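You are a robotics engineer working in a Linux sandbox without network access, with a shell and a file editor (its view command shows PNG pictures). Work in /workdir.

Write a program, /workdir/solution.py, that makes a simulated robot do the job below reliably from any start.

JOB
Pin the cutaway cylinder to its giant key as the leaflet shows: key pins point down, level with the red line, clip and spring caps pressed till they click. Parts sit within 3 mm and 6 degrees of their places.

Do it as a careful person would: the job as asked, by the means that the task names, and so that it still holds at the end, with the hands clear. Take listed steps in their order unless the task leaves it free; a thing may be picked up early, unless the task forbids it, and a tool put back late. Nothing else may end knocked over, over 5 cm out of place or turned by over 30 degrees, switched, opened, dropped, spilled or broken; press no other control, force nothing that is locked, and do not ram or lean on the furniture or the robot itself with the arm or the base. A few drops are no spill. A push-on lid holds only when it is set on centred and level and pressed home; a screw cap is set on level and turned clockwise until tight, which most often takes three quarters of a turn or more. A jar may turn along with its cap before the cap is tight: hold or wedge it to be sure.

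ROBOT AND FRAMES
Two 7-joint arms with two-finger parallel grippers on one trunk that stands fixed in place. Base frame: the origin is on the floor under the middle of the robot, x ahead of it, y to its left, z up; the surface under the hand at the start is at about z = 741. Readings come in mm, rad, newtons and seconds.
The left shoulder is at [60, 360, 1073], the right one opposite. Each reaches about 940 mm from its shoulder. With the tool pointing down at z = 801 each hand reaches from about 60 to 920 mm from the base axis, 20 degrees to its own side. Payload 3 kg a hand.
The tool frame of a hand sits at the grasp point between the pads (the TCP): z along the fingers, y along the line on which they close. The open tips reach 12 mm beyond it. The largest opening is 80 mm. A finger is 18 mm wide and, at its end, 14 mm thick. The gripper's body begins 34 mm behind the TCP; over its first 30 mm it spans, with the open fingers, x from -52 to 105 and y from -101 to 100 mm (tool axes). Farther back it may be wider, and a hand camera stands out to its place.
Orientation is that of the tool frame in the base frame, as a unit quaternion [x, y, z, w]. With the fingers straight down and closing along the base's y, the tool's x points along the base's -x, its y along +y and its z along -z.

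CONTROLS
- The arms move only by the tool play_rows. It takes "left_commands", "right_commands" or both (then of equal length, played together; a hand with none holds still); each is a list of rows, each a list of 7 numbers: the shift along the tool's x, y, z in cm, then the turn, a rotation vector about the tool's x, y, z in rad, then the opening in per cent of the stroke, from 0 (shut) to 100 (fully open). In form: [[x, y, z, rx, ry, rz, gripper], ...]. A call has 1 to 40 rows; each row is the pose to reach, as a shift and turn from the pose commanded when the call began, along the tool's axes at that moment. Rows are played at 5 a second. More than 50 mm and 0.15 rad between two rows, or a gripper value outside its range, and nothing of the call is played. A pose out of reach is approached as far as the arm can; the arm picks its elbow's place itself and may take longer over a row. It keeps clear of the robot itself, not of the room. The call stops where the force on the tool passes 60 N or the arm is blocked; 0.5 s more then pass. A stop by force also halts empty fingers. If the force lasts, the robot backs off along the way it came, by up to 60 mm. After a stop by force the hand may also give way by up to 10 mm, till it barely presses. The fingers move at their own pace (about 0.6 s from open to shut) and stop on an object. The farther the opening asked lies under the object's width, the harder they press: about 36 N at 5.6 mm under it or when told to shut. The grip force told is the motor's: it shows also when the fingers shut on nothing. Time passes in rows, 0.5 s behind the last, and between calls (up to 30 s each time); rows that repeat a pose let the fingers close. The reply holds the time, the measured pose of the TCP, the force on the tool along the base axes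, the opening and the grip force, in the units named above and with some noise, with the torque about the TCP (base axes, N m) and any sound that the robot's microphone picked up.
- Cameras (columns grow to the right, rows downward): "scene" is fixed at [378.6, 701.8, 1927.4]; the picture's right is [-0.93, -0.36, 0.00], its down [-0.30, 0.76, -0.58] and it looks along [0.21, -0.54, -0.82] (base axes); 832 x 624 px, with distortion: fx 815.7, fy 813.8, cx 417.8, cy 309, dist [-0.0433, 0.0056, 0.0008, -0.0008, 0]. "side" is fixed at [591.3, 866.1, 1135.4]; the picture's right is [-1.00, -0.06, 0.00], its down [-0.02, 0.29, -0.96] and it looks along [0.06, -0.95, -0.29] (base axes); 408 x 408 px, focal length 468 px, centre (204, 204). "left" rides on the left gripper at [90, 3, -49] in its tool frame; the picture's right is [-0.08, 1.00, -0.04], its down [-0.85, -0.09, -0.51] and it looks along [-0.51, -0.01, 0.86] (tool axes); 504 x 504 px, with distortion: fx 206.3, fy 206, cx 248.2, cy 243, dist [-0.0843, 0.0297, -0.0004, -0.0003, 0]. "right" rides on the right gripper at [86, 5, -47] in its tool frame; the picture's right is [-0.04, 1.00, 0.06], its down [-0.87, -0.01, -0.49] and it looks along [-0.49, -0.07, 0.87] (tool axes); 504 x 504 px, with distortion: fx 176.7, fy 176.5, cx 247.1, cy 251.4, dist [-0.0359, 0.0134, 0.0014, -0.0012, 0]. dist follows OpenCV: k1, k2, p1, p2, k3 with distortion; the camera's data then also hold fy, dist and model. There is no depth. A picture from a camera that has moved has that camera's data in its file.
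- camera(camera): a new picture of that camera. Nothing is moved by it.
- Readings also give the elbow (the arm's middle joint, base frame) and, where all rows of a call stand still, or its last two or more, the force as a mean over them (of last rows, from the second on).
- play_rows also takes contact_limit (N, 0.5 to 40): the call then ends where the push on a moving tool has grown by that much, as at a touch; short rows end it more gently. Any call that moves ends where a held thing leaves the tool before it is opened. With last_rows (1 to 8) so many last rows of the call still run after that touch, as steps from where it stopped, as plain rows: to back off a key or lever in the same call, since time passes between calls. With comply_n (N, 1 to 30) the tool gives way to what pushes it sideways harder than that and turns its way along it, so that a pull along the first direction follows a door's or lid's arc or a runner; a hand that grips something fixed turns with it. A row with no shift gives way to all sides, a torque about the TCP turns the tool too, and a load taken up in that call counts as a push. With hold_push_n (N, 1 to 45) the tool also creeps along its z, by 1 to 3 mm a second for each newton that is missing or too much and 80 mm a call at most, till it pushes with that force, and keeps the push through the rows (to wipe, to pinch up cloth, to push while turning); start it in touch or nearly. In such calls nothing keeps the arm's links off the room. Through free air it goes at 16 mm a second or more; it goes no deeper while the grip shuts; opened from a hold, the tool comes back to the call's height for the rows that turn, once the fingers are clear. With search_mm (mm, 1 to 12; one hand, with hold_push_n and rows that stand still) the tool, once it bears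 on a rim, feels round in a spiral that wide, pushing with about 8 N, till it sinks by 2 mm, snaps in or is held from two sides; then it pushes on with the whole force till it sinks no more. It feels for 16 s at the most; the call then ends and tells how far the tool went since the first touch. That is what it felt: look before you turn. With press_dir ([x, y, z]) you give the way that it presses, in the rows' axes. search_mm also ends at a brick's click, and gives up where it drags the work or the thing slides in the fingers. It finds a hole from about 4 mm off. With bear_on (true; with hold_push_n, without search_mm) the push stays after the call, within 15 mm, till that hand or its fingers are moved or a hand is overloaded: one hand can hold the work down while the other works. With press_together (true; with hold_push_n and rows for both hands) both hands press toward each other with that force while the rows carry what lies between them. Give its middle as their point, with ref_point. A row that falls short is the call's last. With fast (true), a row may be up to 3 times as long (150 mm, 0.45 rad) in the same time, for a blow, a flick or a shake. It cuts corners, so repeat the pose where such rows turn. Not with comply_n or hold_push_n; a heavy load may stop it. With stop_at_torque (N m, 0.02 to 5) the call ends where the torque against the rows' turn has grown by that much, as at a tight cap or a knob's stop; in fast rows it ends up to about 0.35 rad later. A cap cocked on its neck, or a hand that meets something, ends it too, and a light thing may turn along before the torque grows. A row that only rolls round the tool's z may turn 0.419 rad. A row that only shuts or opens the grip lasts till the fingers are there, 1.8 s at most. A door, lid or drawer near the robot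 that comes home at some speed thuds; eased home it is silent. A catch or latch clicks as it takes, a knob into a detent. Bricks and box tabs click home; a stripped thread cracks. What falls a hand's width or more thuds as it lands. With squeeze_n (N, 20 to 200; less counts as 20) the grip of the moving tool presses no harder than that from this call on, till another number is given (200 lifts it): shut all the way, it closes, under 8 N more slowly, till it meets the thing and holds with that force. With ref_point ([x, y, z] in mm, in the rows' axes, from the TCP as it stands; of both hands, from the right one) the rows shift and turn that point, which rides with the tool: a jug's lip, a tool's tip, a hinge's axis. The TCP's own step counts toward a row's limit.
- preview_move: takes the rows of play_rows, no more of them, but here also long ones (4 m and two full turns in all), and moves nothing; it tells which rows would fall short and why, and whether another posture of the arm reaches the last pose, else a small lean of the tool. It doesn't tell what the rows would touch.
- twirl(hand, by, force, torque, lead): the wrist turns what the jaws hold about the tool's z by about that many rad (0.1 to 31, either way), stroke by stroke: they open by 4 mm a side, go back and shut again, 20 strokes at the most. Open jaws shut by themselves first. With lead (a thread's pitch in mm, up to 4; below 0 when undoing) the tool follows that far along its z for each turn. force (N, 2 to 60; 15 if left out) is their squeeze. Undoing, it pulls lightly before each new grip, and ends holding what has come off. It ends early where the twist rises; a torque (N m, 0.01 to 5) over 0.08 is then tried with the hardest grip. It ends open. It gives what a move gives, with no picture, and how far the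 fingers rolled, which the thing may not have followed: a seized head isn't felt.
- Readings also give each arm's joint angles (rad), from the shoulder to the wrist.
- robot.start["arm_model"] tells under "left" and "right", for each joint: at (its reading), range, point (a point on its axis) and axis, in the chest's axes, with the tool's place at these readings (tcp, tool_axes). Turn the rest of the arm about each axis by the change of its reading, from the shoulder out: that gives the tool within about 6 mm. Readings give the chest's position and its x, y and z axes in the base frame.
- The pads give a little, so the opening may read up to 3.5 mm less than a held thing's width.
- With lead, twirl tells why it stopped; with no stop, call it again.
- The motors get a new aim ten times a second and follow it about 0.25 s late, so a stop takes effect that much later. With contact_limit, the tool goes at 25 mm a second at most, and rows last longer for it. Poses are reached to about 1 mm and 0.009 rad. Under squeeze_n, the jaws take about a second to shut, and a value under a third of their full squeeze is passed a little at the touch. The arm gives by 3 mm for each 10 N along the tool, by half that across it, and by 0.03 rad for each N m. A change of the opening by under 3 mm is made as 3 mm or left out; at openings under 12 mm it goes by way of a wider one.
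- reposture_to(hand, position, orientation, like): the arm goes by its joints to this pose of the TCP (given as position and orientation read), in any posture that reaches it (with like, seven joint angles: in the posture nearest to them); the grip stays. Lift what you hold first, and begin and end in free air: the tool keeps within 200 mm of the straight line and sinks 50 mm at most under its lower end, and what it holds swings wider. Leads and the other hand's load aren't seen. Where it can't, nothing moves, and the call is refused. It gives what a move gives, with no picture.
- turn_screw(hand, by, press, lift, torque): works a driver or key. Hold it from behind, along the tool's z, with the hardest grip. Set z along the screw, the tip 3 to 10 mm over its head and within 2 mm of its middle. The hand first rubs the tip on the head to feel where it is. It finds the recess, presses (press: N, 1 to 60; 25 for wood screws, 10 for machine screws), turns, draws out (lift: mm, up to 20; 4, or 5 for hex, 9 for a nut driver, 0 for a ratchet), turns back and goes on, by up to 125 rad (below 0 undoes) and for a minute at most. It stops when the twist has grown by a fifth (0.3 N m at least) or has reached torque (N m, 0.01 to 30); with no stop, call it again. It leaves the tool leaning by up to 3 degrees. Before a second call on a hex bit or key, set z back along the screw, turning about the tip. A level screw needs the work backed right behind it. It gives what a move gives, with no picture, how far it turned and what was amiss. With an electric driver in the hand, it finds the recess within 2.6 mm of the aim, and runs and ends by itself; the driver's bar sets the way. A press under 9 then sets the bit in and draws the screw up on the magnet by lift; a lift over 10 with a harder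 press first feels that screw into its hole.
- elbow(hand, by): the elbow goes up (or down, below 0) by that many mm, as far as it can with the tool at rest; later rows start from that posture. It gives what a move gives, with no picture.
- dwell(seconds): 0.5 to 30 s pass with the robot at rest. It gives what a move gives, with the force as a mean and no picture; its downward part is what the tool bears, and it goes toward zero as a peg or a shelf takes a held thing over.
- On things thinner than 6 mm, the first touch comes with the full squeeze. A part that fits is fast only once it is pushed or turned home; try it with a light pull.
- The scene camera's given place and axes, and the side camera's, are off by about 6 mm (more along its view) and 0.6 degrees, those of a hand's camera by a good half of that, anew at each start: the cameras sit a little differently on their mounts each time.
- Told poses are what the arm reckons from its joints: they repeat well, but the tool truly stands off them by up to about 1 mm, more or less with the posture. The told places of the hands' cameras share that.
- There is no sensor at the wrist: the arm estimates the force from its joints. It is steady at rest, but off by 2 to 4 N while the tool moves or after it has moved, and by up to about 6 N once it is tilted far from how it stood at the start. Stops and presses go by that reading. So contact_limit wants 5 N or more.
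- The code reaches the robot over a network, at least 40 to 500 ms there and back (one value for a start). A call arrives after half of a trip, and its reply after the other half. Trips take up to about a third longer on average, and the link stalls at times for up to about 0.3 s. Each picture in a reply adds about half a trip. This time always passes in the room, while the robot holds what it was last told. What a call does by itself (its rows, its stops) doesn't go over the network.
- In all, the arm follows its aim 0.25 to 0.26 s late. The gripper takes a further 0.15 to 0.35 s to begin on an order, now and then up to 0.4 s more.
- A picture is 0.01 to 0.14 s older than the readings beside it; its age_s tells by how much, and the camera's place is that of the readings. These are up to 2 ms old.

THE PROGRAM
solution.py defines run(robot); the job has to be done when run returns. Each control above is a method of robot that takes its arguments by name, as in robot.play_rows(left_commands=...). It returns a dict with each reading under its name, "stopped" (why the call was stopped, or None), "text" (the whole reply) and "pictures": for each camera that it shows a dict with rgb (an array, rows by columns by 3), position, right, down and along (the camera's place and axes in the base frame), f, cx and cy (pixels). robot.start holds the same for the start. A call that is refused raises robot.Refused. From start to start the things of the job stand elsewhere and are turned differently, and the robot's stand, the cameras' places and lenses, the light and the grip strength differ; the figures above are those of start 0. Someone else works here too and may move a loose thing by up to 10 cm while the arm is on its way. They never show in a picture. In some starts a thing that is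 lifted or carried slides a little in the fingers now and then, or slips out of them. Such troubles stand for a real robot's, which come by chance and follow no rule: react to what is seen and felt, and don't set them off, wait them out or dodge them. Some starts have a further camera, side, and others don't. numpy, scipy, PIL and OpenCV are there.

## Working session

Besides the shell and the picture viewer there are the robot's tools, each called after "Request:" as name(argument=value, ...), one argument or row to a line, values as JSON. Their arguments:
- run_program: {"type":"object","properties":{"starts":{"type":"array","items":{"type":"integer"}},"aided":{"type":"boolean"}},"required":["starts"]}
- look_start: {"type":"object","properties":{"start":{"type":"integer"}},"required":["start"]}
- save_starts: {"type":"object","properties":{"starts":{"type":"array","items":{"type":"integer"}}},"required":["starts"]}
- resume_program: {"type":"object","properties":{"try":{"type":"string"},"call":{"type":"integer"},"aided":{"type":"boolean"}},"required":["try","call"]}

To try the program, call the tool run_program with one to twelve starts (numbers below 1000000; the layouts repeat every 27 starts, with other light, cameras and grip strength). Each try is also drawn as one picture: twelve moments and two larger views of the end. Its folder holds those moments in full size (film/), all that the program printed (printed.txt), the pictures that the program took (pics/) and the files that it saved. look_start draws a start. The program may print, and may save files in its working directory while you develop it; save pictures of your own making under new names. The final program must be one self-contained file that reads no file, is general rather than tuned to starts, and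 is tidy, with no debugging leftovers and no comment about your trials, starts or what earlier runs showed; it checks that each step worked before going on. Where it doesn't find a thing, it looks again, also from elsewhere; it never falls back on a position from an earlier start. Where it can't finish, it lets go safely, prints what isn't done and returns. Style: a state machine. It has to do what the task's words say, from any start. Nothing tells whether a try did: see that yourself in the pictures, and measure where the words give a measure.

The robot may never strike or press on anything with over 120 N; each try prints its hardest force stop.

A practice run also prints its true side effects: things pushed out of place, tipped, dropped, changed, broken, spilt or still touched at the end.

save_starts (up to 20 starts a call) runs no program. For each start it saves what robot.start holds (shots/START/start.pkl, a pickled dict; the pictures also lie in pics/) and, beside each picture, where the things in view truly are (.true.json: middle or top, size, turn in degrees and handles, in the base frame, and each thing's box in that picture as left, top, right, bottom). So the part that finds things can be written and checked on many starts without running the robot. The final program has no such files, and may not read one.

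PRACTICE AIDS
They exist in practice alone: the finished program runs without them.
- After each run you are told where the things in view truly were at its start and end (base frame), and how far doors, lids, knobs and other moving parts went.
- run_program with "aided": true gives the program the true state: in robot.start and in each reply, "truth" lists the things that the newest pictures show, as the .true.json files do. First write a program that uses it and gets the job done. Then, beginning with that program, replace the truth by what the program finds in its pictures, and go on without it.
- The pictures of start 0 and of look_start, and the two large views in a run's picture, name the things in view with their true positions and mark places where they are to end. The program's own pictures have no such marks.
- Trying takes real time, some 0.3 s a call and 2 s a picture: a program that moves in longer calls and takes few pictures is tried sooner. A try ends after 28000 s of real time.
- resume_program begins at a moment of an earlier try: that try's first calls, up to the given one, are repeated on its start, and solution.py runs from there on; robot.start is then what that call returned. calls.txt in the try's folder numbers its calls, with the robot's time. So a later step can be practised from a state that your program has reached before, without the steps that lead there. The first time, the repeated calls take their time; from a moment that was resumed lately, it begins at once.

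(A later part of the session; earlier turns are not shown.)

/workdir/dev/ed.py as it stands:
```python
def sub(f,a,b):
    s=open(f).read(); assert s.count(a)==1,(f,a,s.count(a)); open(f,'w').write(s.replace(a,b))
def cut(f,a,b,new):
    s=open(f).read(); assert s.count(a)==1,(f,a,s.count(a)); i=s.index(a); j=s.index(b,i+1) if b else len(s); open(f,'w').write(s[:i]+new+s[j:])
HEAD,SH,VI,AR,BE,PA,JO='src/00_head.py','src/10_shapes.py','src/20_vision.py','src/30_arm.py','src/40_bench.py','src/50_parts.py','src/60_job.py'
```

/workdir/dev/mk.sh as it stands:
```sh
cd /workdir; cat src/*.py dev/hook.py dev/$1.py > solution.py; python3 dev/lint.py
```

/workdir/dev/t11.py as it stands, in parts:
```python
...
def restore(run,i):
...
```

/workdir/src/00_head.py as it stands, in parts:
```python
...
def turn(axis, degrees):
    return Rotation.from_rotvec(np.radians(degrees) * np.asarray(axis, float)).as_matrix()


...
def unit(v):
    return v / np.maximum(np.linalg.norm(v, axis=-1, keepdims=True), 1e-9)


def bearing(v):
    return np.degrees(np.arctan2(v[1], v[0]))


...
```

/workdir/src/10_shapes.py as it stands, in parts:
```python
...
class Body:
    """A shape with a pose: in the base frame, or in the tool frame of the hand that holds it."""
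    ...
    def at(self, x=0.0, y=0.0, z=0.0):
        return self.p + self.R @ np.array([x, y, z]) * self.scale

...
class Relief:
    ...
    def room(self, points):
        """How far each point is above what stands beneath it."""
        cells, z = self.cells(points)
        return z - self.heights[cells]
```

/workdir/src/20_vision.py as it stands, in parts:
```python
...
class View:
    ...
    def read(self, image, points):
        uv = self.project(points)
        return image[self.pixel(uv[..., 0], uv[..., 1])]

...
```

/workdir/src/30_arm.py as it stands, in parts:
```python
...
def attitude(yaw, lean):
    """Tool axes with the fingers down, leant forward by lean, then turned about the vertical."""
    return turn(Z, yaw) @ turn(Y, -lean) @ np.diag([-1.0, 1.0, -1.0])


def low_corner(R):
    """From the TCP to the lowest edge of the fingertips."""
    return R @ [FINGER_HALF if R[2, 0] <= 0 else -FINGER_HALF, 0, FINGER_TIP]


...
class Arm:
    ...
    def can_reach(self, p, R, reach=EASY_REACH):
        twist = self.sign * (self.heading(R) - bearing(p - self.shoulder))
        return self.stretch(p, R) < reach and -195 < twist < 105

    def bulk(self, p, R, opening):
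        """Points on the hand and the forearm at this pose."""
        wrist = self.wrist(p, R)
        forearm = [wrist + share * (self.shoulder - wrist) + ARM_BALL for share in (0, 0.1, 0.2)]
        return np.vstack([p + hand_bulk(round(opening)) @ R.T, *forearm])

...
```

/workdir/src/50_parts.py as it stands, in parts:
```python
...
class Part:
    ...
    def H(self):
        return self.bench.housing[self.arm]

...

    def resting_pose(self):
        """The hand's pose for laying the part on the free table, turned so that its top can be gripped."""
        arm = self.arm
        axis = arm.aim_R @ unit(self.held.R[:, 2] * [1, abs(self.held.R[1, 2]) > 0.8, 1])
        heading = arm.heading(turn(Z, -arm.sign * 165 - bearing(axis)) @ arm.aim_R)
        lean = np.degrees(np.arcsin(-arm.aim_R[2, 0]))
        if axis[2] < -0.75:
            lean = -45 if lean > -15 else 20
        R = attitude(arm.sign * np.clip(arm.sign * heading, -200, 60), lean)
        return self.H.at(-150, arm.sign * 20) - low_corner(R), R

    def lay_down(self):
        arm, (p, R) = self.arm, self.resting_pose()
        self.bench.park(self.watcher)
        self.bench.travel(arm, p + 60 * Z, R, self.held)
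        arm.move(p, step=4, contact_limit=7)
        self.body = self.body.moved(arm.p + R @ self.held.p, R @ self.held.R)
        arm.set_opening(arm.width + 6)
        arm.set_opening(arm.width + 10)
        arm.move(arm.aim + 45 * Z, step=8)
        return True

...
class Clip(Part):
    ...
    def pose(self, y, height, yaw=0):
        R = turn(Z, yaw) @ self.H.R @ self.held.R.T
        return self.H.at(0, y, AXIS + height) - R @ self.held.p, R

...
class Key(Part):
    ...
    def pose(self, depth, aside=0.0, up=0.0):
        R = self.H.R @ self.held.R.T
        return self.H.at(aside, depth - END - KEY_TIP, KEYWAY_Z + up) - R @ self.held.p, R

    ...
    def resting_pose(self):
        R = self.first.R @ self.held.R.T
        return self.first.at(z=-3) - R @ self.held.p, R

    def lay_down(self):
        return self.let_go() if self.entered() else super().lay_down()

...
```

```bash
cd /workdir; awk '/STATE lay_down call .* shot 208/{f=1} f' runs/026_start22/log.txt | grep -v ^ODD | head -14 | cut -c1-330; echo; grep -B8 "STATE lay_down call .* shot 208" runs/026_start22/log.txt | cut -c1-250; echo; awk '/STATE lay_down call .* shot 264/{f=1} f' runs/026_start21/log.txt | grep -v ^ODD | head -8 | cut -c1-330
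```

```text
STATE lay_down call 1054 shot 208
  [2656.5] l at [-149.09 20.83 168.96] err [-0.43 0.26 -0.01] [0.08 -0.03 -0.10] f [0.8 0.  1.7] w 16.4 
  [2661.1] l at [-148.86 20.24 74.96] err [-0.23 -0.34 0.46] [-0.07 0.31 -0.06] f [0.7 1.5 2.3] w 16.4 14
  [2664.2] l at [-156.79 20.61 63.96] err [-8.13 0.46 49.46] [-0.26 -0.08 -0.33] f [0.8 1.  3.1] w 16.4 7 the left wrist leant on something, up to 70 N hardest press of base, trunk or arm so far: 69 N stopped in row 9 (left hand): the arm was blocked (hand on something outside); the commanded pose is now the measured one
  [2665.9] l at [-156.90 20.70 63.86] err [-0.10 0.10 -0.10] [-0.01 0.11 -0.01] f [0.5 1.7 3.5] w 22.4  hardest press of base, trunk or arm so far: 69 N
  [2667.7] l at [-156.90 20.70 63.86] err [-0.10 0.10 -0.10] [-0.01 0.11 -0.01] f [0.5 1.7 3.5] w 32.4  hardest press of base, trunk or arm so far: 69 N
  [2669.6] l at [-157.22 21.08 109.46] err [-0.40 0.50 0.50] [-0.25 -0.08 0.28] f [1.5 1.5 1.1] w 32.4  hardest press of base, trunk or arm so far: 69 N
STATE seek call 1060 shot 208
  [2671.0] l at [-118.38 34.13 150.56] err [-66.87 -17.67 -68.60] [0.02 -0.04 0.05] f [ 1.6 -0.6  2.1] w 32.4  left hand out of reach, approached as far as the arm can: row 2 (row 2: the arm is stretched; short by 4.0 mm and 0.0 rad) hardest press of base, trunk or arm so far: 69 N
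  [2674.3] l at [-220.58 389.27 248.56] err [-0.20 0.30 -0.60] [0.01 0.07 -0.11] f [-0.6 -1.5  0.5] w 32.4  hardest press of base, trunk or arm so far: 69 N
  [2680.5] l at [-182.02 5.80 166.86] err [0.40 0.31 0.18] [0.08 0.14 0.13] f [-1.5  0.6 -0.1] w 79.6  hardest press of base, trunk or arm so far: 69 N
  [2683.7] l at [-182.16 4.69 107.96] err [0.20 -0.79 0.20] [0.08 0.14 0.13] f [ 0.3 -1.3  1.3] w 79.6 14 hardest press of base, trunk or arm so far: 69 N
  shot 208 left
  [2688.9] l at [-139.05 7.46 164.76] err [0.10 -0.39 0.02] [-0.03 -0.11 -0.02] f [-0.6 -0.7 -0.2] w 79.6  hardest press of base, trunk or arm so far: 69 N

STATE gather call 1047 shot 208
grip 6 [-87.02 113.88 13.63] -1.94 -0.30 30.35 7.30
  preview every row is in reach
  [2640.3] l at [-86.97 113.37 164.76] err [0.02 -0.52 -0.02] [0.10 -0.08 -0.08] f [-1.  -0.6 -0.9] w 30.4 
  [2646.9] l at [-87.49 113.74 38.96] err [-0.48 -0.12 0.32] [0.10 -0.08 0.04] f [0.4 0.1 0.4] w 30.4 14
  [2649.0] l at [-87.89 113.82 13.46] err [-0.88 -0.02 -0.18] [0.10 -0.08 0.04] f [-0.6  0.   1.7] w 30.4 12
  [2650.8] l at [-87.89 113.82 13.46] err [-0.88 -0.02 -0.18] [0.10 -0.08 0.04] f [-0.6  0.   1.7] w 16.4 
  [2653.2] l at [-87.32 114.25 51.86] err [-0.28 0.38 0.22] [0.10 0.04 0.04] f [ 0.6  0.4 -1. ] w 16.4 15
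STATE lay_down call 1054 shot 208

STATE lay_down call 1349 shot 264
  [4019.9] l at [-152.17 20.99 171.86] err [0.20 0.02 0.30] [-0.21 0.03 0.13] f [-1.7  0.4 -0.3] w 17.0 
  [4025.0] l at [-152.17 20.99 74.26] err [0.20 0.02 -0.24] [-0.19 -0.07 0.13] f [-1.4  0.4 -0.7] w 17.0 14
  [4028.7] l at [-158.47 27.29 54.56] err [-6.20 6.22 40.06] [-0.42 -0.62 0.01] f [-1.5  0.6 -1.2] w 17.0 7 the left wrist leant on something, up to 67 N hardest press of base, trunk or arm so far: 67 N stopped in row 11 (left hand): the arm was blocked (hand on something outside); the commanded pose is now the measured one
  [4030.7] l at [-158.47 27.39 54.56] err [0.00 0.10 0.00] [0.00 0.00 0.00] f [-1.6  0.6 -1. ] w 23.1  hardest press of base, trunk or arm so far: 67 N
  [4032.8] l at [-158.47 27.39 54.56] err [0.00 0.10 0.00] [0.00 0.00 0.00] f [-1.5  0.6 -1.1] w 33.0  hardest press of base, trunk or arm so far: 67 N
  [4035.0] l at [-159.27 27.40 99.06] err [-0.80 0.10 -0.50] [-0.22 -0.18 0.03] f [-0.5  0.7 -0.9] w 33.0  hardest press of base, trunk or arm so far: 67 N
STATE seek call 1355 shot 264
```

```bash
cd /workdir && cat > /tmp/e.py <<'EOF'
exec(open('dev/ed.py').read())
cut(PA,'''    def resting_pose(self):
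        """The hand's''','    def lay_down(self):','''    def resting_pose(self):
        """The hand's pose for laying the part on the free table, turned so that its top can be gripped."""
        arm, relief, poses = self.arm, self.relief(self.arm, 0), []
        axis = unit(self.held.R[:, 2] * [1, abs(self.held.R[1, 2]) > 0.8, 1])
        lean = np.degrees(np.arcsin(-arm.aim_R[2, 0]))
        if arm.aim_R[2] @ axis < -0.75:
            lean = -45 if lean > -15 else 20
        for heading in range(-200, 61, 5):
            R = attitude(arm.sign * heading, lean)
            p = self.H.at(-150, arm.sign * 20) - low_corner(R)
            free = arm.can_reach(p, R) and relief.room(arm.bulk(p + [10, 0, 2], R, 50)).min() > 0
            poses.append((2 * free + R @ axis @ turn(Z, -arm.sign * 165) @ X, p, R))
        return max(poses, key=lambda pose: pose[0])[1:]

''')
EOF
python3 /tmp/e.py; sh dev/mk.sh full
cat > dev/t18.py <<'EOF'
exec(open("/workdir/dev/t11.py").read().rsplit("if __"+"name",1)[0])
for run,shot in (('026_start22',208),('026_start22',43),('026_start17',48)):
  b,q,S=restore(run,shot)
  for lean in (-50,-25,0,15,30):
    o=[]
    for ax in (X,-X,Y,-Y,Z,-Z):
        q.arm.aim_R=attitude(0,lean); a=q.arm.aim_R.T@ax; u=unit(np.cross(a,[.3,.5,.8]))
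        q.held=Body(q.body.shape,[0,0,0],np.c_[u,np.cross(a,u),a]); p,R=q.resting_pose()
        o.append(f"{q.arm.heading(R):.0f}/{np.degrees(np.arcsin(-R[2,0])):.0f}/{q.relief(q.arm,0).room(q.arm.bulk(p,R,50)).min():.0f}/{bearing(R@a):.0f}")
    print(q.arm.side,lean,*o)
EOF
python3 dev/t18.py
```

```text
left -50 -165/-50/0/-165 -100/-50/0/80 -200/-50/0/-110 -100/-50/0/170 -200/-50/0/-163 -175/20/0/-175
left -25 -165/-25/0/-165 15/-25/0/-165 60/-25/0/150 -75/-25/0/-165 -200/-25/0/-156 -175/20/0/-175
left 0 -165/-0/0/-165 15/-0/0/-165 60/-0/0/150 -75/-0/0/-165 -200/-0/0/0 -85/-45/0/95
left 15 -170/15/0/-170 15/15/0/-165 60/15/0/150 -75/15/0/-165 -200/15/0/-1 -85/-45/0/95
left 30 -130/30/0/-130 15/30/0/-165 60/30/0/150 -75/30/0/-165 -130/30/0/102 -85/-45/0/95
right -50 165/-50/0/165 70/-50/0/-110 75/-50/0/165 200/-50/0/110 200/-50/0/163 165/20/0/165
right -25 165/-25/0/165 -15/-25/0/165 75/-25/0/165 -55/-25/0/-145 200/-25/0/156 165/20/0/165
right 0 165/-0/0/165 -15/-0/0/165 75/-0/0/165 -60/-0/0/-150 200/-0/0/0 65/-45/0/-115
right 15 165/15/0/165 -15/15/0/165 75/15/0/165 -60/15/0/-150 200/15/0/1 65/-45/0/-115
right 30 125/30/0/125 -15/30/0/165 75/30/0/165 -60/30/0/-150 125/30/0/-150 65/-45/0/-115
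right -50 165/-50/0/165 90/-50/0/-90 90/-50/0/180 200/-50/0/110 200/-50/0/163 165/20/0/165
right -25 165/-25/0/165 -15/-25/0/165 75/-25/0/165 -60/-25/0/-150 200/-25/0/156 165/20/0/165
right 0 165/-0/0/165 -15/-0/0/165 75/-0/0/165 -60/-0/0/-150 200/-0/0/0 70/-45/0/-110
right 15 165/15/0/165 -15/15/0/165 75/15/0/165 -60/15/0/-150 200/15/0/1 70/-45/0/-110
right 30 125/30/0/125 -15/30/0/165 75/30/0/165 -60/30/0/-150 125/30/0/-150 70/-45/0/-110
```

```bash
cd /workdir && cat > /tmp/e.py <<'EOF'
exec(open('dev/ed.py').read())
sub(PA,'''            free = arm.can_reach(p, R) and relief.room(arm.bulk(p + [10, 0, 2], R, 50)).min() > 0
''','''            easy = arm.can_reach(p, R) and R[:2, 2] @ unit((p - arm.shoulder)[:2]) > -0.25
            free = easy and relief.room(arm.bulk(p + [10, 0, 2], R, 50)).min() > 0
''')
EOF
python3 /tmp/e.py; sh dev/mk.sh full; python3 dev/t18.py | head -10; cp -r src src_v2
```

```text
left -50 -165/-50/0/-165 -110/-50/0/70 -200/-50/0/-110 -110/-50/0/160 -200/-50/0/-163 -140/20/0/-140
left -25 -165/-25/0/-165 20/-25/0/-160 60/-25/0/150 -90/-25/0/-180 -200/-25/0/-156 -140/20/0/-140
left 0 -165/-0/0/-165 15/-0/0/-165 60/-0/0/150 -75/-0/0/-165 -200/-0/0/0 -105/-45/0/75
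left 15 -170/15/0/-170 15/15/0/-165 60/15/0/150 -75/15/0/-165 -195/15/0/174 -105/-45/0/75
left 30 -130/30/0/-130 15/30/0/-165 60/30/0/150 -75/30/0/-165 -130/30/0/102 -105/-45/0/75
right -50 165/-50/0/165 105/-50/0/-75 105/-50/0/-165 200/-50/0/110 200/-50/0/163 165/20/0/165
right -25 165/-25/0/165 -55/-25/0/125 85/-25/0/175 -55/-25/0/-145 200/-25/0/156 165/20/0/165
right 0 165/-0/0/165 -15/-0/0/165 75/-0/0/165 -60/-0/0/-150 200/-0/0/0 100/-45/0/-80
right 15 165/15/0/165 -15/15/0/165 75/15/0/165 -60/15/0/-150 190/15/0/-3 100/-45/0/-80
right 30 125/30/0/125 -15/30/0/165 75/30/0/165 -60/30/0/-150 125/30/0/-150 100/-45/0/-80
```

Request:
run_program(
  starts=[120,121,122,123,124,125,126,127,128,129],
)

```text
start 120: the program ran to its end; ended at 965 s after 530 calls; force stops 0; side effects: none; picture: runs/027_start120/film.png
truly, at the start (base frame, mm): giant key middle [660.0, -326.0, 774.0], turned -96.0 degrees; red key pin middle [818.0, 222.0, 755.0], turned -96.0 degrees; driver pin middle [822.0, 266.0, 754.0], turned -96.0 degrees; green key pin middle [721.0, 99.0, 761.0], turned -96.0 degrees; driver pin middle [806.0, 91.0, 754.0], turned -96.0 degrees; blue key pin middle [738.0, 274.0, 757.0], turned -96.0 degrees; driver pin middle [814.0, 179.0, 754.0], turned -96.0 degrees; purple key pin middle [729.0, 187.0, 763.0], turned -96.0 degrees; driver pin middle [734.0, 230.0, 754.0], turned -96.0 degrees; yellow key pin middle [810.0, 135.0, 759.0], turned -96.0 degrees; driver pin middle [725.0, 143.0, 754.0], turned -96.0 degrees; spring cap middle [832.0, -257.0, 759.0], turned -96.0 degrees; spring cap middle [828.0, -301.0, 759.0], turned -96.0 degrees; spring cap middle [824.0, -345.0, 759.0], turned -96.0 degrees; spring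 cap middle [820.0, -389.0, 759.0], turned -96.0 degrees; spring cap middle [815.0, -432.0, 759.0], turned -96.0 degrees
truly, at the end (base frame, mm): giant key middle [762.0, -99.0, 787.0], turned -96.0 degrees; red key pin middle [770.0, -17.0, 811.0], turned -154.0 degrees; driver pin middle [761.0, -116.0, 836.0], turned -155.0 degrees; green key pin middle [768.0, -41.0, 805.0], turned -155.0 degrees; driver pin middle [765.0, -66.0, 836.0], turned -109.0 degrees; blue key pin middle [765.0, -66.0, 809.0], turned -155.0 degrees; driver pin middle [762.0, -91.0, 836.0], turned -140.0 degrees; purple key pin middle [763.0, -90.0, 803.0], turned -152.0 degrees; driver pin middle [768.0, -41.0, 836.0], turned -143.0 degrees; yellow key pin middle [761.0, -115.0, 807.0], turned -157.0 degrees; driver pin middle [771.0, -16.0, 836.0], turned -154.0 degrees; spring cap middle [770.0, -17.0, 865.0], turned -36.0 degrees; spring cap middle [768.0, -41.0, 865.0], turned -35.0 degrees; spring cap middle [765.0, -66.0, 865.0], turned -35.0 degrees; spring cap middle [763.0, -91.0, 865.0], turned -36.0 degrees; spring cap middle [761.0, -115.0, 865.0], turned -37.0 degrees

start 121: the program ran to its end; ended at 1229 s after 418 calls; force stops 0; side effects: none; picture: runs/027_start121/film.png
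truly, at the start (base frame, mm): giant key middle [668.0, -281.0, 784.0], turned -91.0 degrees; red key pin middle [834.0, -241.0, 765.0], turned -91.0 degrees; driver pin middle [785.0, 325.0, 764.0], turned -91.0 degrees; green key pin middle [835.0, -196.0, 771.0], turned -91.0 degrees; driver pin middle [784.0, 280.0, 764.0], turned -91.0 degrees; blue key pin middle [783.0, 235.0, 767.0], turned -91.0 degrees; driver pin middle [700.0, 326.0, 764.0], turned -91.0 degrees; purple key pin middle [698.0, 237.0, 773.0], turned -91.0 degrees; driver pin middle [782.0, 190.0, 764.0], turned -91.0 degrees; yellow key pin middle [697.0, 192.0, 769.0], turned -91.0 degrees; driver pin middle [781.0, 145.0, 764.0], turned -91.0 degrees; spring cap middle [696.0, 147.0, 769.0], turned -91.0 degrees; spring cap middle [699.0, 282.0, 769.0], turned -91.0 degrees; spring cap middle [833.0, -286.0, 769.0], turned -91.0 degrees; spring cap middle [832.0, -331.0, 769.0], turned -91.0 degrees; spring cap middle [831.0, -376.0, 769.0], turned -91.0 degrees
truly, at the end (base frame, mm): giant key middle [668.0, -281.0, 784.0], turned -91.0 degrees; red key pin middle [834.0, -241.0, 765.0], turned -91.0 degrees; driver pin middle [785.0, 325.0, 764.0], turned -91.0 degrees; green key pin middle [835.0, -196.0, 771.0], turned -91.0 degrees; driver pin middle [784.0, 280.0, 764.0], turned -91.0 degrees; blue key pin middle [783.0, 235.0, 767.0], turned -91.0 degrees; driver pin middle [700.0, 326.0, 764.0], turned -91.0 degrees; purple key pin middle [698.0, 237.0, 773.0], turned -91.0 degrees; driver pin middle [782.0, 190.0, 764.0], turned -91.0 degrees; yellow key pin middle [697.0, 192.0, 769.0], turned -91.0 degrees; driver pin middle [781.0, 145.0, 764.0], turned -91.0 degrees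; spring cap middle [696.0, 147.0, 769.0], turned -91.0 degrees; spring cap middle [699.0, 282.0, 769.0], turned -91.0 degrees; spring cap middle [833.0, -286.0, 769.0], turned -91.0 degrees; spring cap middle [832.0, -331.0, 769.0], turned -91.0 degrees; spring cap middle [831.0, -376.0, 769.0], turned -91.0 degrees

start 122: the program ran to its end; ended at 992 s after 553 calls; force stops 0; side effects: none; picture: runs/027_start122/film.png
truly, at the start (base frame, mm): giant key middle [644.0, -295.0, 771.0], turned -95.0 degrees; red key pin middle [804.0, -356.0, 752.0], turned -95.0 degrees; driver pin middle [800.0, 303.0, 750.0], turned -95.0 degrees; green key pin middle [812.0, -265.0, 758.0], turned -95.0 degrees; driver pin middle [796.0, 258.0, 750.0], turned -95.0 degrees; blue key pin middle [800.0, -401.0, 754.0], turned -95.0 degrees; driver pin middle [792.0, 213.0, 750.0], turned -95.0 degrees; purple key pin middle [808.0, -311.0, 760.0], turned -95.0 degrees; driver pin middle [789.0, 167.0, 750.0], turned -95.0 degrees; yellow key pin middle [712.0, 265.0, 756.0], turned -95.0 degrees; driver pin middle [785.0, 122.0, 750.0], turned -95.0 degrees; spring cap middle [700.0, 129.0, 756.0], turned -95.0 degrees; spring cap middle [816.0, -220.0, 756.0], turned -95.0 degrees; spring cap middle [704.0, 174.0, 756.0], turned -95.0 degrees; spring cap middle [708.0, 220.0, 756.0], turned -95.0 degrees; spring cap middle [716.0, 311.0, 756.0], turned -95.0 degrees
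truly, at the end (base frame, mm): giant key middle [743.0, -67.0, 784.0], turned -95.0 degrees; red key pin middle [751.0, 19.0, 809.0], turned -41.0 degrees; driver pin middle [742.0, -84.0, 835.0], turned -152.0 degrees; green key pin middle [748.0, -7.0, 803.0], turned -40.0 degrees; driver pin middle [744.0, -58.0, 835.0], turned -149.0 degrees; blue key pin middle [746.0, -33.0, 807.0], turned -37.0 degrees; driver pin middle [746.0, -33.0, 835.0], turned -129.0 degrees; purple key pin middle [744.0, -57.0, 801.0], turned -39.0 degrees; driver pin middle [748.0, -7.0, 835.0], turned -142.0 degrees; yellow key pin middle [742.0, -84.0, 805.0], turned -153.0 degrees; driver pin middle [751.0, 19.0, 835.0], turned 154.0 degrees; spring cap middle [751.0, 19.0, 865.0], turned -146.0 degrees; spring cap middle [742.0, -84.0, 865.0], turned -28.0 degrees; spring cap middle [749.0, -7.0, 865.0], turned -155.0 degrees; spring cap middle [746.0, -32.0, 865.0], turned -154.0 degrees; spring cap middle [744.0, -58.0, 865.0], turned -157.0 degrees

start 123: the program ran to its end; ended at 926 s after 517 calls; force stops 0; side effects: none; picture: runs/027_start123/film.png
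truly, at the start (base frame, mm): giant key middle [667.0, -258.0, 785.0], turned -91.0 degrees; red key pin middle [695.0, 169.0, 767.0], turned -91.0 degrees; driver pin middle [783.0, 347.0, 765.0], turned -91.0 degrees; green key pin middle [696.0, 214.0, 773.0], turned -91.0 degrees; driver pin middle [782.0, 302.0, 765.0], turned -91.0 degrees; blue key pin middle [831.0, -309.0, 769.0], turned -91.0 degrees; driver pin middle [782.0, 257.0, 765.0], turned -91.0 degrees; purple key pin middle [697.0, 259.0, 775.0], turned -91.0 degrees; driver pin middle [781.0, 212.0, 765.0], turned -91.0 degrees; yellow key pin middle [697.0, 304.0, 771.0], turned -91.0 degrees; driver pin middle [780.0, 168.0, 765.0], turned -91.0 degrees; spring cap middle [833.0, -174.0, 771.0], turned -91.0 degrees; spring cap middle [832.0, -219.0, 771.0], turned -91.0 degrees; spring cap middle [832.0, -264.0, 771.0], turned -91.0 degrees; spring cap middle [698.0, 349.0, 771.0], turned -91.0 degrees; spring cap middle [830.0, -354.0, 771.0], turned -91.0 degrees
truly, at the end (base frame, mm): giant key middle [752.0, -24.0, 799.0], turned -91.0 degrees; red key pin middle [753.0, 61.0, 823.0], turned -148.0 degrees; driver pin middle [751.0, -41.0, 849.0], turned -147.0 degrees; green key pin middle [753.0, 35.0, 818.0], turned -150.0 degrees; driver pin middle [751.0, -15.0, 849.0], turned -176.0 degrees; blue key pin middle [752.0, 10.0, 821.0], turned -34.0 degrees; driver pin middle [751.0, 10.0, 849.0], turned -137.0 degrees; purple key pin middle [751.0, -16.0, 816.0], turned -151.0 degrees; driver pin middle [752.0, 35.0, 849.0], turned -150.0 degrees; yellow key pin middle [750.0, -41.0, 819.0], turned -149.0 degrees; driver pin middle [752.0, 61.0, 849.0], turned 169.0 degrees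; spring cap middle [752.0, 35.0, 879.0], turned -32.0 degrees; spring cap middle [752.0, 10.0, 879.0], turned -32.0 degrees; spring cap middle [751.0, -16.0, 879.0], turned -31.0 degrees; spring cap middle [753.0, 61.0, 879.0], turned -147.0 degrees; spring cap middle [751.0, -41.0, 879.0], turned -31.0 degrees

start 124: the program ran to its end; ended at 879 s after 518 calls; force stops 0; side effects: none; picture: runs/027_start124/film.png
truly, at the start (base frame, mm): giant key middle [669.0, -305.0, 771.0], turned -95.0 degrees; red key pin middle [818.0, 156.0, 752.0], turned -95.0 degrees; driver pin middle [829.0, -367.0, 751.0], turned -95.0 degrees; green key pin middle [746.0, 295.0, 758.0], turned -95.0 degrees; driver pin middle [822.0, 200.0, 751.0], turned -95.0 degrees; blue key pin middle [837.0, -280.0, 754.0], turned -95.0 degrees; driver pin middle [729.0, 120.0, 751.0], turned -95.0 degrees; purple key pin middle [841.0, -236.0, 760.0], turned -95.0 degrees; driver pin middle [833.0, -323.0, 751.0], turned -95.0 degrees; yellow key pin middle [733.0, 164.0, 756.0], turned -95.0 degrees; driver pin middle [814.0, 112.0, 751.0], turned -95.0 degrees; spring cap middle [737.0, 208.0, 756.0], turned -95.0 degrees; spring cap middle [826.0, 244.0, 756.0], turned -95.0 degrees; spring cap middle [742.0, 252.0, 756.0], turned -95.0 degrees; spring cap middle [830.0, 287.0, 756.0], turned -95.0 degrees; spring cap middle [825.0, -411.0, 756.0], turned -95.0 degrees
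truly, at the end (base frame, mm): giant key middle [771.0, -78.0, 784.0], turned -95.0 degrees; red key pin middle [778.0, 5.0, 808.0], turned -151.0 degrees; driver pin middle [769.0, -94.0, 833.0], turned -49.0 degrees; green key pin middle [776.0, -20.0, 802.0], turned -155.0 degrees; driver pin middle [774.0, -45.0, 833.0], turned -111.0 degrees; blue key pin middle [774.0, -45.0, 806.0], turned -41.0 degrees; driver pin middle [778.0, 5.0, 833.0], turned -153.0 degrees; purple key pin middle [772.0, -69.0, 800.0], turned -41.0 degrees; driver pin middle [772.0, -70.0, 833.0], turned -46.0 degrees; yellow key pin middle [769.0, -94.0, 804.0], turned -155.0 degrees; driver pin middle [776.0, -20.0, 833.0], turned -106.0 degrees; spring cap middle [779.0, 5.0, 862.0], turned -155.0 degrees; spring cap middle [774.0, -45.0, 862.0], turned -155.0 degrees; spring cap middle [776.0, -20.0, 862.0], turned -155.0 degrees; spring cap middle [772.0, -69.0, 862.0], turned -143.0 degrees; spring cap middle [769.0, -94.0, 862.0], turned -36.0 degrees

start 125: the program ran to its end; ended at 1153 s after 614 calls; force stops 0; side effects: none; picture: runs/027_start125/film.png
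truly, at the start (base frame, mm): giant key middle [674.0, -301.0, 769.0], turned -94.0 degrees; red key pin middle [821.0, 297.0, 751.0], turned -94.0 degrees; driver pin middle [835.0, -359.0, 749.0], turned -94.0 degrees; green key pin middle [734.0, 258.0, 757.0], turned -94.0 degrees; driver pin middle [818.0, 252.0, 749.0], turned -94.0 degrees; blue key pin middle [809.0, 119.0, 753.0], turned -94.0 degrees; driver pin middle [844.0, -226.0, 749.0], turned -94.0 degrees; purple key pin middle [832.0, -404.0, 759.0], turned -94.0 degrees; driver pin middle [727.0, 170.0, 749.0], turned -94.0 degrees; yellow key pin middle [724.0, 125.0, 755.0], turned -94.0 degrees; driver pin middle [838.0, -315.0, 749.0], turned -94.0 degrees; spring cap middle [737.0, 303.0, 755.0], turned -94.0 degrees; spring cap middle [841.0, -271.0, 755.0], turned -94.0 degrees; spring cap middle [815.0, 208.0, 755.0], turned -94.0 degrees; spring cap middle [812.0, 164.0, 755.0], turned -94.0 degrees; spring cap middle [730.0, 214.0, 755.0], turned -94.0 degrees
truly, at the end (base frame, mm): giant key middle [770.0, -71.0, 783.0], turned -94.0 degrees; red key pin middle [776.0, 13.0, 807.0], turned -154.0 degrees; driver pin middle [768.0, -88.0, 832.0], turned -38.0 degrees; green key pin middle [775.0, -13.0, 801.0], turned -178.0 degrees; driver pin middle [775.0, -13.0, 832.0], turned -120.0 degrees; blue key pin middle [772.0, -38.0, 805.0], turned 164.0 degrees; driver pin middle [772.0, -38.0, 832.0], turned -48.0 degrees; purple key pin middle [771.0, -63.0, 799.0], turned -43.0 degrees; driver pin middle [776.0, 13.0, 832.0], turned -119.0 degrees; yellow key pin middle [768.0, -88.0, 803.0], turned -152.0 degrees; driver pin middle [771.0, -63.0, 832.0], turned -38.0 degrees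; spring cap middle [774.0, -13.0, 862.0], turned -154.0 degrees; spring cap middle [769.0, -88.0, 862.0], turned -35.0 degrees; spring cap middle [771.0, -63.0, 862.0], turned -147.0 degrees; spring cap middle [773.0, -38.0, 862.0], turned -154.0 degrees; spring cap middle [776.0, 12.0, 862.0], turned -173.0 degrees

start 126: the program ran to its end; ended at 1016 s after 541 calls; force stops 0; side effects: none; picture: runs/027_start126/film.png
truly, at the start (base frame, mm): giant key middle [689.0, -273.0, 769.0], turned -91.0 degrees; red key pin middle [802.0, 329.0, 751.0], turned -91.0 degrees; driver pin middle [854.0, -235.0, 749.0], turned -91.0 degrees; green key pin middle [853.0, -322.0, 756.0], turned -91.0 degrees; driver pin middle [802.0, 286.0, 749.0], turned -91.0 degrees; blue key pin middle [800.0, 156.0, 753.0], turned -91.0 degrees; driver pin middle [855.0, -192.0, 749.0], turned -91.0 degrees; purple key pin middle [715.0, 157.0, 758.0], turned -91.0 degrees; driver pin middle [800.0, 199.0, 749.0], turned -91.0 degrees; yellow key pin middle [853.0, -365.0, 755.0], turned -91.0 degrees; driver pin middle [715.0, 200.0, 749.0], turned -91.0 degrees; spring cap middle [801.0, 242.0, 754.0], turned -91.0 degrees; spring cap middle [717.0, 330.0, 754.0], turned -91.0 degrees; spring cap middle [716.0, 244.0, 754.0], turned -91.0 degrees; spring cap middle [854.0, -278.0, 754.0], turned -91.0 degrees; spring cap middle [717.0, 287.0, 754.0], turned -91.0 degrees
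truly, at the end (base frame, mm): giant key middle [772.0, -38.0, 782.0], turned -91.0 degrees; red key pin middle [773.0, 43.0, 805.0], turned -146.0 degrees; driver pin middle [772.0, -54.0, 830.0], turned -30.0 degrees; green key pin middle [773.0, 19.0, 800.0], turned -33.0 degrees; driver pin middle [772.0, -6.0, 830.0], turned -120.0 degrees; blue key pin middle [772.0, -5.0, 803.0], turned 174.0 degrees; driver pin middle [773.0, -30.0, 830.0], turned -39.0 degrees; purple key pin middle [772.0, -30.0, 798.0], turned -147.0 degrees; driver pin middle [773.0, 19.0, 830.0], turned -119.0 degrees; yellow key pin middle [772.0, -54.0, 802.0], turned -9.0 degrees; driver pin middle [773.0, 43.0, 830.0], turned -116.0 degrees; spring cap middle [772.0, -30.0, 859.0], turned -151.0 degrees; spring cap middle [773.0, -5.0, 859.0], turned -151.0 degrees; spring cap middle [773.0, 44.0, 859.0], turned -151.0 degrees; spring cap middle [772.0, -54.0, 859.0], turned -30.0 degrees; spring cap middle [773.0, 19.0, 859.0], turned -150.0 degrees

start 127: the program ran to its end; ended at 1023 s after 517 calls; force stops 0; side effects: none; picture: runs/027_start127/film.png
truly, at the start (base frame, mm): giant key middle [660.0, -315.0, 768.0], turned -96.0 degrees; red key pin middle [808.0, 104.0, 750.0], turned -96.0 degrees; driver pin middle [825.0, 274.0, 749.0], turned -102.0 degrees; green key pin middle [741.0, 282.0, 756.0], turned -96.0 degrees; driver pin middle [828.0, -292.0, 749.0], turned -96.0 degrees; blue key pin middle [819.0, -377.0, 752.0], turned -96.0 degrees; driver pin middle [817.0, 189.0, 749.0], turned -96.0 degrees; purple key pin middle [724.0, 113.0, 758.0], turned -96.0 degrees; driver pin middle [815.0, -419.0, 749.0], turned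 -96.0 degrees; yellow key pin middle [832.0, -250.0, 754.0], turned -96.0 degrees; driver pin middle [728.0, 155.0, 749.0], turned -96.0 degrees; spring cap middle [732.0, 197.0, 754.0], turned -96.0 degrees; spring cap middle [821.0, 231.0, 754.0], turned -96.0 degrees; spring cap middle [737.0, 240.0, 754.0], turned -96.0 degrees; spring cap middle [823.0, -335.0, 754.0], turned -96.0 degrees; spring cap middle [813.0, 146.0, 754.0], turned -96.0 degrees
truly, at the end (base frame, mm): giant key middle [764.0, -88.0, 781.0], turned -96.0 degrees; red key pin middle [772.0, -8.0, 804.0], turned 162.0 degrees; driver pin middle [767.0, -56.0, 828.0], turned -127.0 degrees; green key pin middle [769.0, -31.0, 799.0], turned -154.0 degrees; driver pin middle [764.0, -79.0, 828.0], turned -40.0 degrees; blue key pin middle [767.0, -56.0, 802.0], turned -19.0 degrees; driver pin middle [769.0, -31.0, 828.0], turned -114.0 degrees; purple key pin middle [764.0, -79.0, 797.0], turned -160.0 degrees; driver pin middle [762.0, -104.0, 828.0], turned -41.0 degrees; yellow key pin middle [761.0, -103.0, 800.0], turned -37.0 degrees; driver pin middle [771.0, -7.0, 828.0], turned -126.0 degrees; spring cap middle [772.0, -8.0, 857.0], turned -154.0 degrees; spring cap middle [764.0, -79.0, 857.0], turned -155.0 degrees; spring cap middle [769.0, -32.0, 857.0], turned -153.0 degrees; spring cap middle [762.0, -103.0, 857.0], turned -35.0 degrees; spring cap middle [767.0, -55.0, 857.0], turned -150.0 degrees

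start 128: the program ran to its end; ended at 1003 s after 523 calls; force stops 0; side effects: none; picture: runs/027_start128/film.png
truly, at the start (base frame, mm): giant key middle [692.0, -241.0, 768.0], turned -90.0 degrees; red key pin middle [717.0, 363.0, 750.0], turned -90.0 degrees; driver pin middle [802.0, 363.0, 748.0], turned -90.0 degrees; green key pin middle [858.0, -202.0, 756.0], turned -90.0 degrees; driver pin middle [802.0, 319.0, 748.0], turned -90.0 degrees; blue key pin middle [716.0, 189.0, 752.0], turned -90.0 degrees; driver pin middle [802.0, 275.0, 748.0], turned -90.0 degrees; purple key pin middle [716.0, 232.0, 758.0], turned -90.0 degrees; driver pin middle [801.0, 232.0, 748.0], turned -90.0 degrees; yellow key pin middle [801.0, 188.0, 754.0], turned -90.0 degrees; driver pin middle [717.0, 320.0, 748.0], turned -90.0 degrees; spring cap middle [858.0, -158.0, 754.0], turned -90.0 degrees; spring cap middle [857.0, -289.0, 754.0], turned -90.0 degrees; spring cap middle [857.0, -245.0, 754.0], turned -90.0 degrees; spring cap middle [717.0, 276.0, 754.0], turned -90.0 degrees; spring cap middle [857.0, -332.0, 754.0], turned -90.0 degrees
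truly, at the end (base frame, mm): giant key middle [775.0, -6.0, 782.0], turned -90.0 degrees; red key pin middle [775.0, 77.0, 805.0], turned -145.0 degrees; driver pin middle [774.0, -22.0, 830.0], turned -149.0 degrees; green key pin middle [775.0, 52.0, 799.0], turned -33.0 degrees; driver pin middle [774.0, 3.0, 830.0], turned -148.0 degrees; blue key pin middle [774.0, 27.0, 803.0], turned -132.0 degrees; driver pin middle [775.0, 28.0, 830.0], turned -148.0 degrees; purple key pin middle [773.0, 3.0, 798.0], turned -148.0 degrees; driver pin middle [775.0, 52.0, 830.0], turned -144.0 degrees; yellow key pin middle [774.0, -22.0, 801.0], turned 167.0 degrees; driver pin middle [775.0, 76.0, 830.0], turned -120.0 degrees; spring cap middle [775.0, 52.0, 859.0], turned -31.0 degrees; spring cap middle [774.0, 3.0, 859.0], turned -31.0 degrees; spring cap middle [775.0, 28.0, 859.0], turned -30.0 degrees; spring cap middle [775.0, 77.0, 859.0], turned -150.0 degrees; spring cap middle [774.0, -22.0, 859.0], turned -30.0 degrees

start 129: the program ran to its end; ended at 1013 s after 509 calls; force stops 0; side effects: none; picture: runs/027_start129/film.png
truly, at the start (base frame, mm): giant key middle [673.0, -261.0, 780.0], turned -89.0 degrees; red key pin middle [687.0, 302.0, 762.0], turned -89.0 degrees; driver pin middle [771.0, 348.0, 760.0], turned -89.0 degrees; green key pin middle [688.0, 212.0, 767.0], turned -89.0 degrees; driver pin middle [772.0, 303.0, 760.0], turned -89.0 degrees; blue key pin middle [686.0, 347.0, 764.0], turned -89.0 degrees; driver pin middle [772.0, 258.0, 760.0], turned -89.0 degrees; purple key pin middle [838.0, -306.0, 769.0], turned -89.0 degrees; driver pin middle [773.0, 213.0, 760.0], turned -89.0 degrees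; yellow key pin middle [688.0, 167.0, 766.0], turned -89.0 degrees; driver pin middle [773.0, 168.0, 760.0], turned -89.0 degrees; spring cap middle [837.0, -172.0, 765.0], turned -89.0 degrees; spring cap middle [837.0, -217.0, 765.0], turned -89.0 degrees; spring cap middle [838.0, -261.0, 765.0], turned -89.0 degrees; spring cap middle [687.0, 257.0, 765.0], turned -89.0 degrees; spring cap middle [839.0, -351.0, 765.0], turned -89.0 degrees
truly, at the end (base frame, mm): giant key middle [751.0, -24.0, 794.0], turned -89.0 degrees; red key pin middle [749.0, 60.0, 818.0], turned -137.0 degrees; driver pin middle [751.0, -41.0, 843.0], turned -145.0 degrees; green key pin middle [750.0, 35.0, 812.0], turned -149.0 degrees; driver pin middle [750.0, -16.0, 843.0], turned -147.0 degrees; blue key pin middle [749.0, 9.0, 816.0], turned -148.0 degrees; driver pin middle [750.0, 10.0, 843.0], turned -149.0 degrees; purple key pin middle [750.0, -16.0, 810.0], turned -39.0 degrees; driver pin middle [749.0, 35.0, 843.0], turned -147.0 degrees; yellow key pin middle [751.0, -41.0, 814.0], turned -146.0 degrees; driver pin middle [750.0, 60.0, 843.0], turned 173.0 degrees; spring cap middle [750.0, 35.0, 873.0], turned -32.0 degrees; spring cap middle [750.0, 10.0, 873.0], turned -31.0 degrees; spring cap middle [750.0, -16.0, 873.0], turned -31.0 degrees; spring cap middle [749.0, 60.0, 873.0], turned -165.0 degrees; spring cap middle [750.0, -41.0, 873.0], turned -32.0 degrees
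```

```bash
cd /workdir; W=1200 python3 dev/rec.py runs/027*; tail -qn1 runs/027*/log.txt | cut -c1-80
```

```text
## runs/027_start120
## runs/027_start121
* clip  G0.86/0.86 F:press SEEK@28 i(10,83,68 z0.6)0.65 F:plan F:gather SEEK@31 i(9,84,68 z0.6)0.64 F:plan F:gather SEEK@34 i(9,83,67 z0.6)0.65 F:plan F:gather SEEK@37 i(9,83,68 z0.6)0.64 i(9,84,68 z0.6)0.64 F:plan F:gather SEEK@46 i(9,84,68 z0.6)0.65 i(9,83,67 z0.6)0.65 F:plan F:gather SEEK@55 i(9,83,67 z0.6)0.65 i(9,84,68 z0.6)0.63 i(9,83,69 z0.6)0.60 i(83,-5,25 z-0.3)0.23 F:plan F:gather SEEK@73 i(9,83,67 z0.6)0.66 i(9,84,67 z0.6)0.65 i(10,83,68 z0.6)0.63 i(83,-3,25 z-0.4)0.23 F:plan F:gather SEEK@91 i(10,83,67 z0.6)0.66 i(9,83,68 z0.6)0.63 i(10,83,67 z0.6)0.63 i(89,26,24 z-0.2)0.22 i(14,83,65 z0.4)0.52 i(9,83,67 z0.6)0.67 F:seek
## runs/027_start122
## runs/027_start123
## runs/027_start124
## runs/027_start125
* spring l g0/15 ODD-left S:align SEEK@92 i(28,251,18 z0.1)0.31 i(24,113,6 z-1.0)0.68 F:plan g-93/28 LAY_DOWN@101 SEEK@101 ODD-reach i(-159,25,9 z0.1)0.73 F:plan g-97/0 LAY_DOWN@104 SEEK@104 i(-144,23,11 z0.2)0.68 g-160/-48 G0.85/0.72 e
## runs/027_start126
## runs/027_start127
## runs/027_start128
## runs/027_start129
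All done.
Not done: clip, key, red key pin, green key pin, yellow key pin, purple key pin,
All done.
All done.
All done.
All done.
All done.
All done.
All done.
All done.
```

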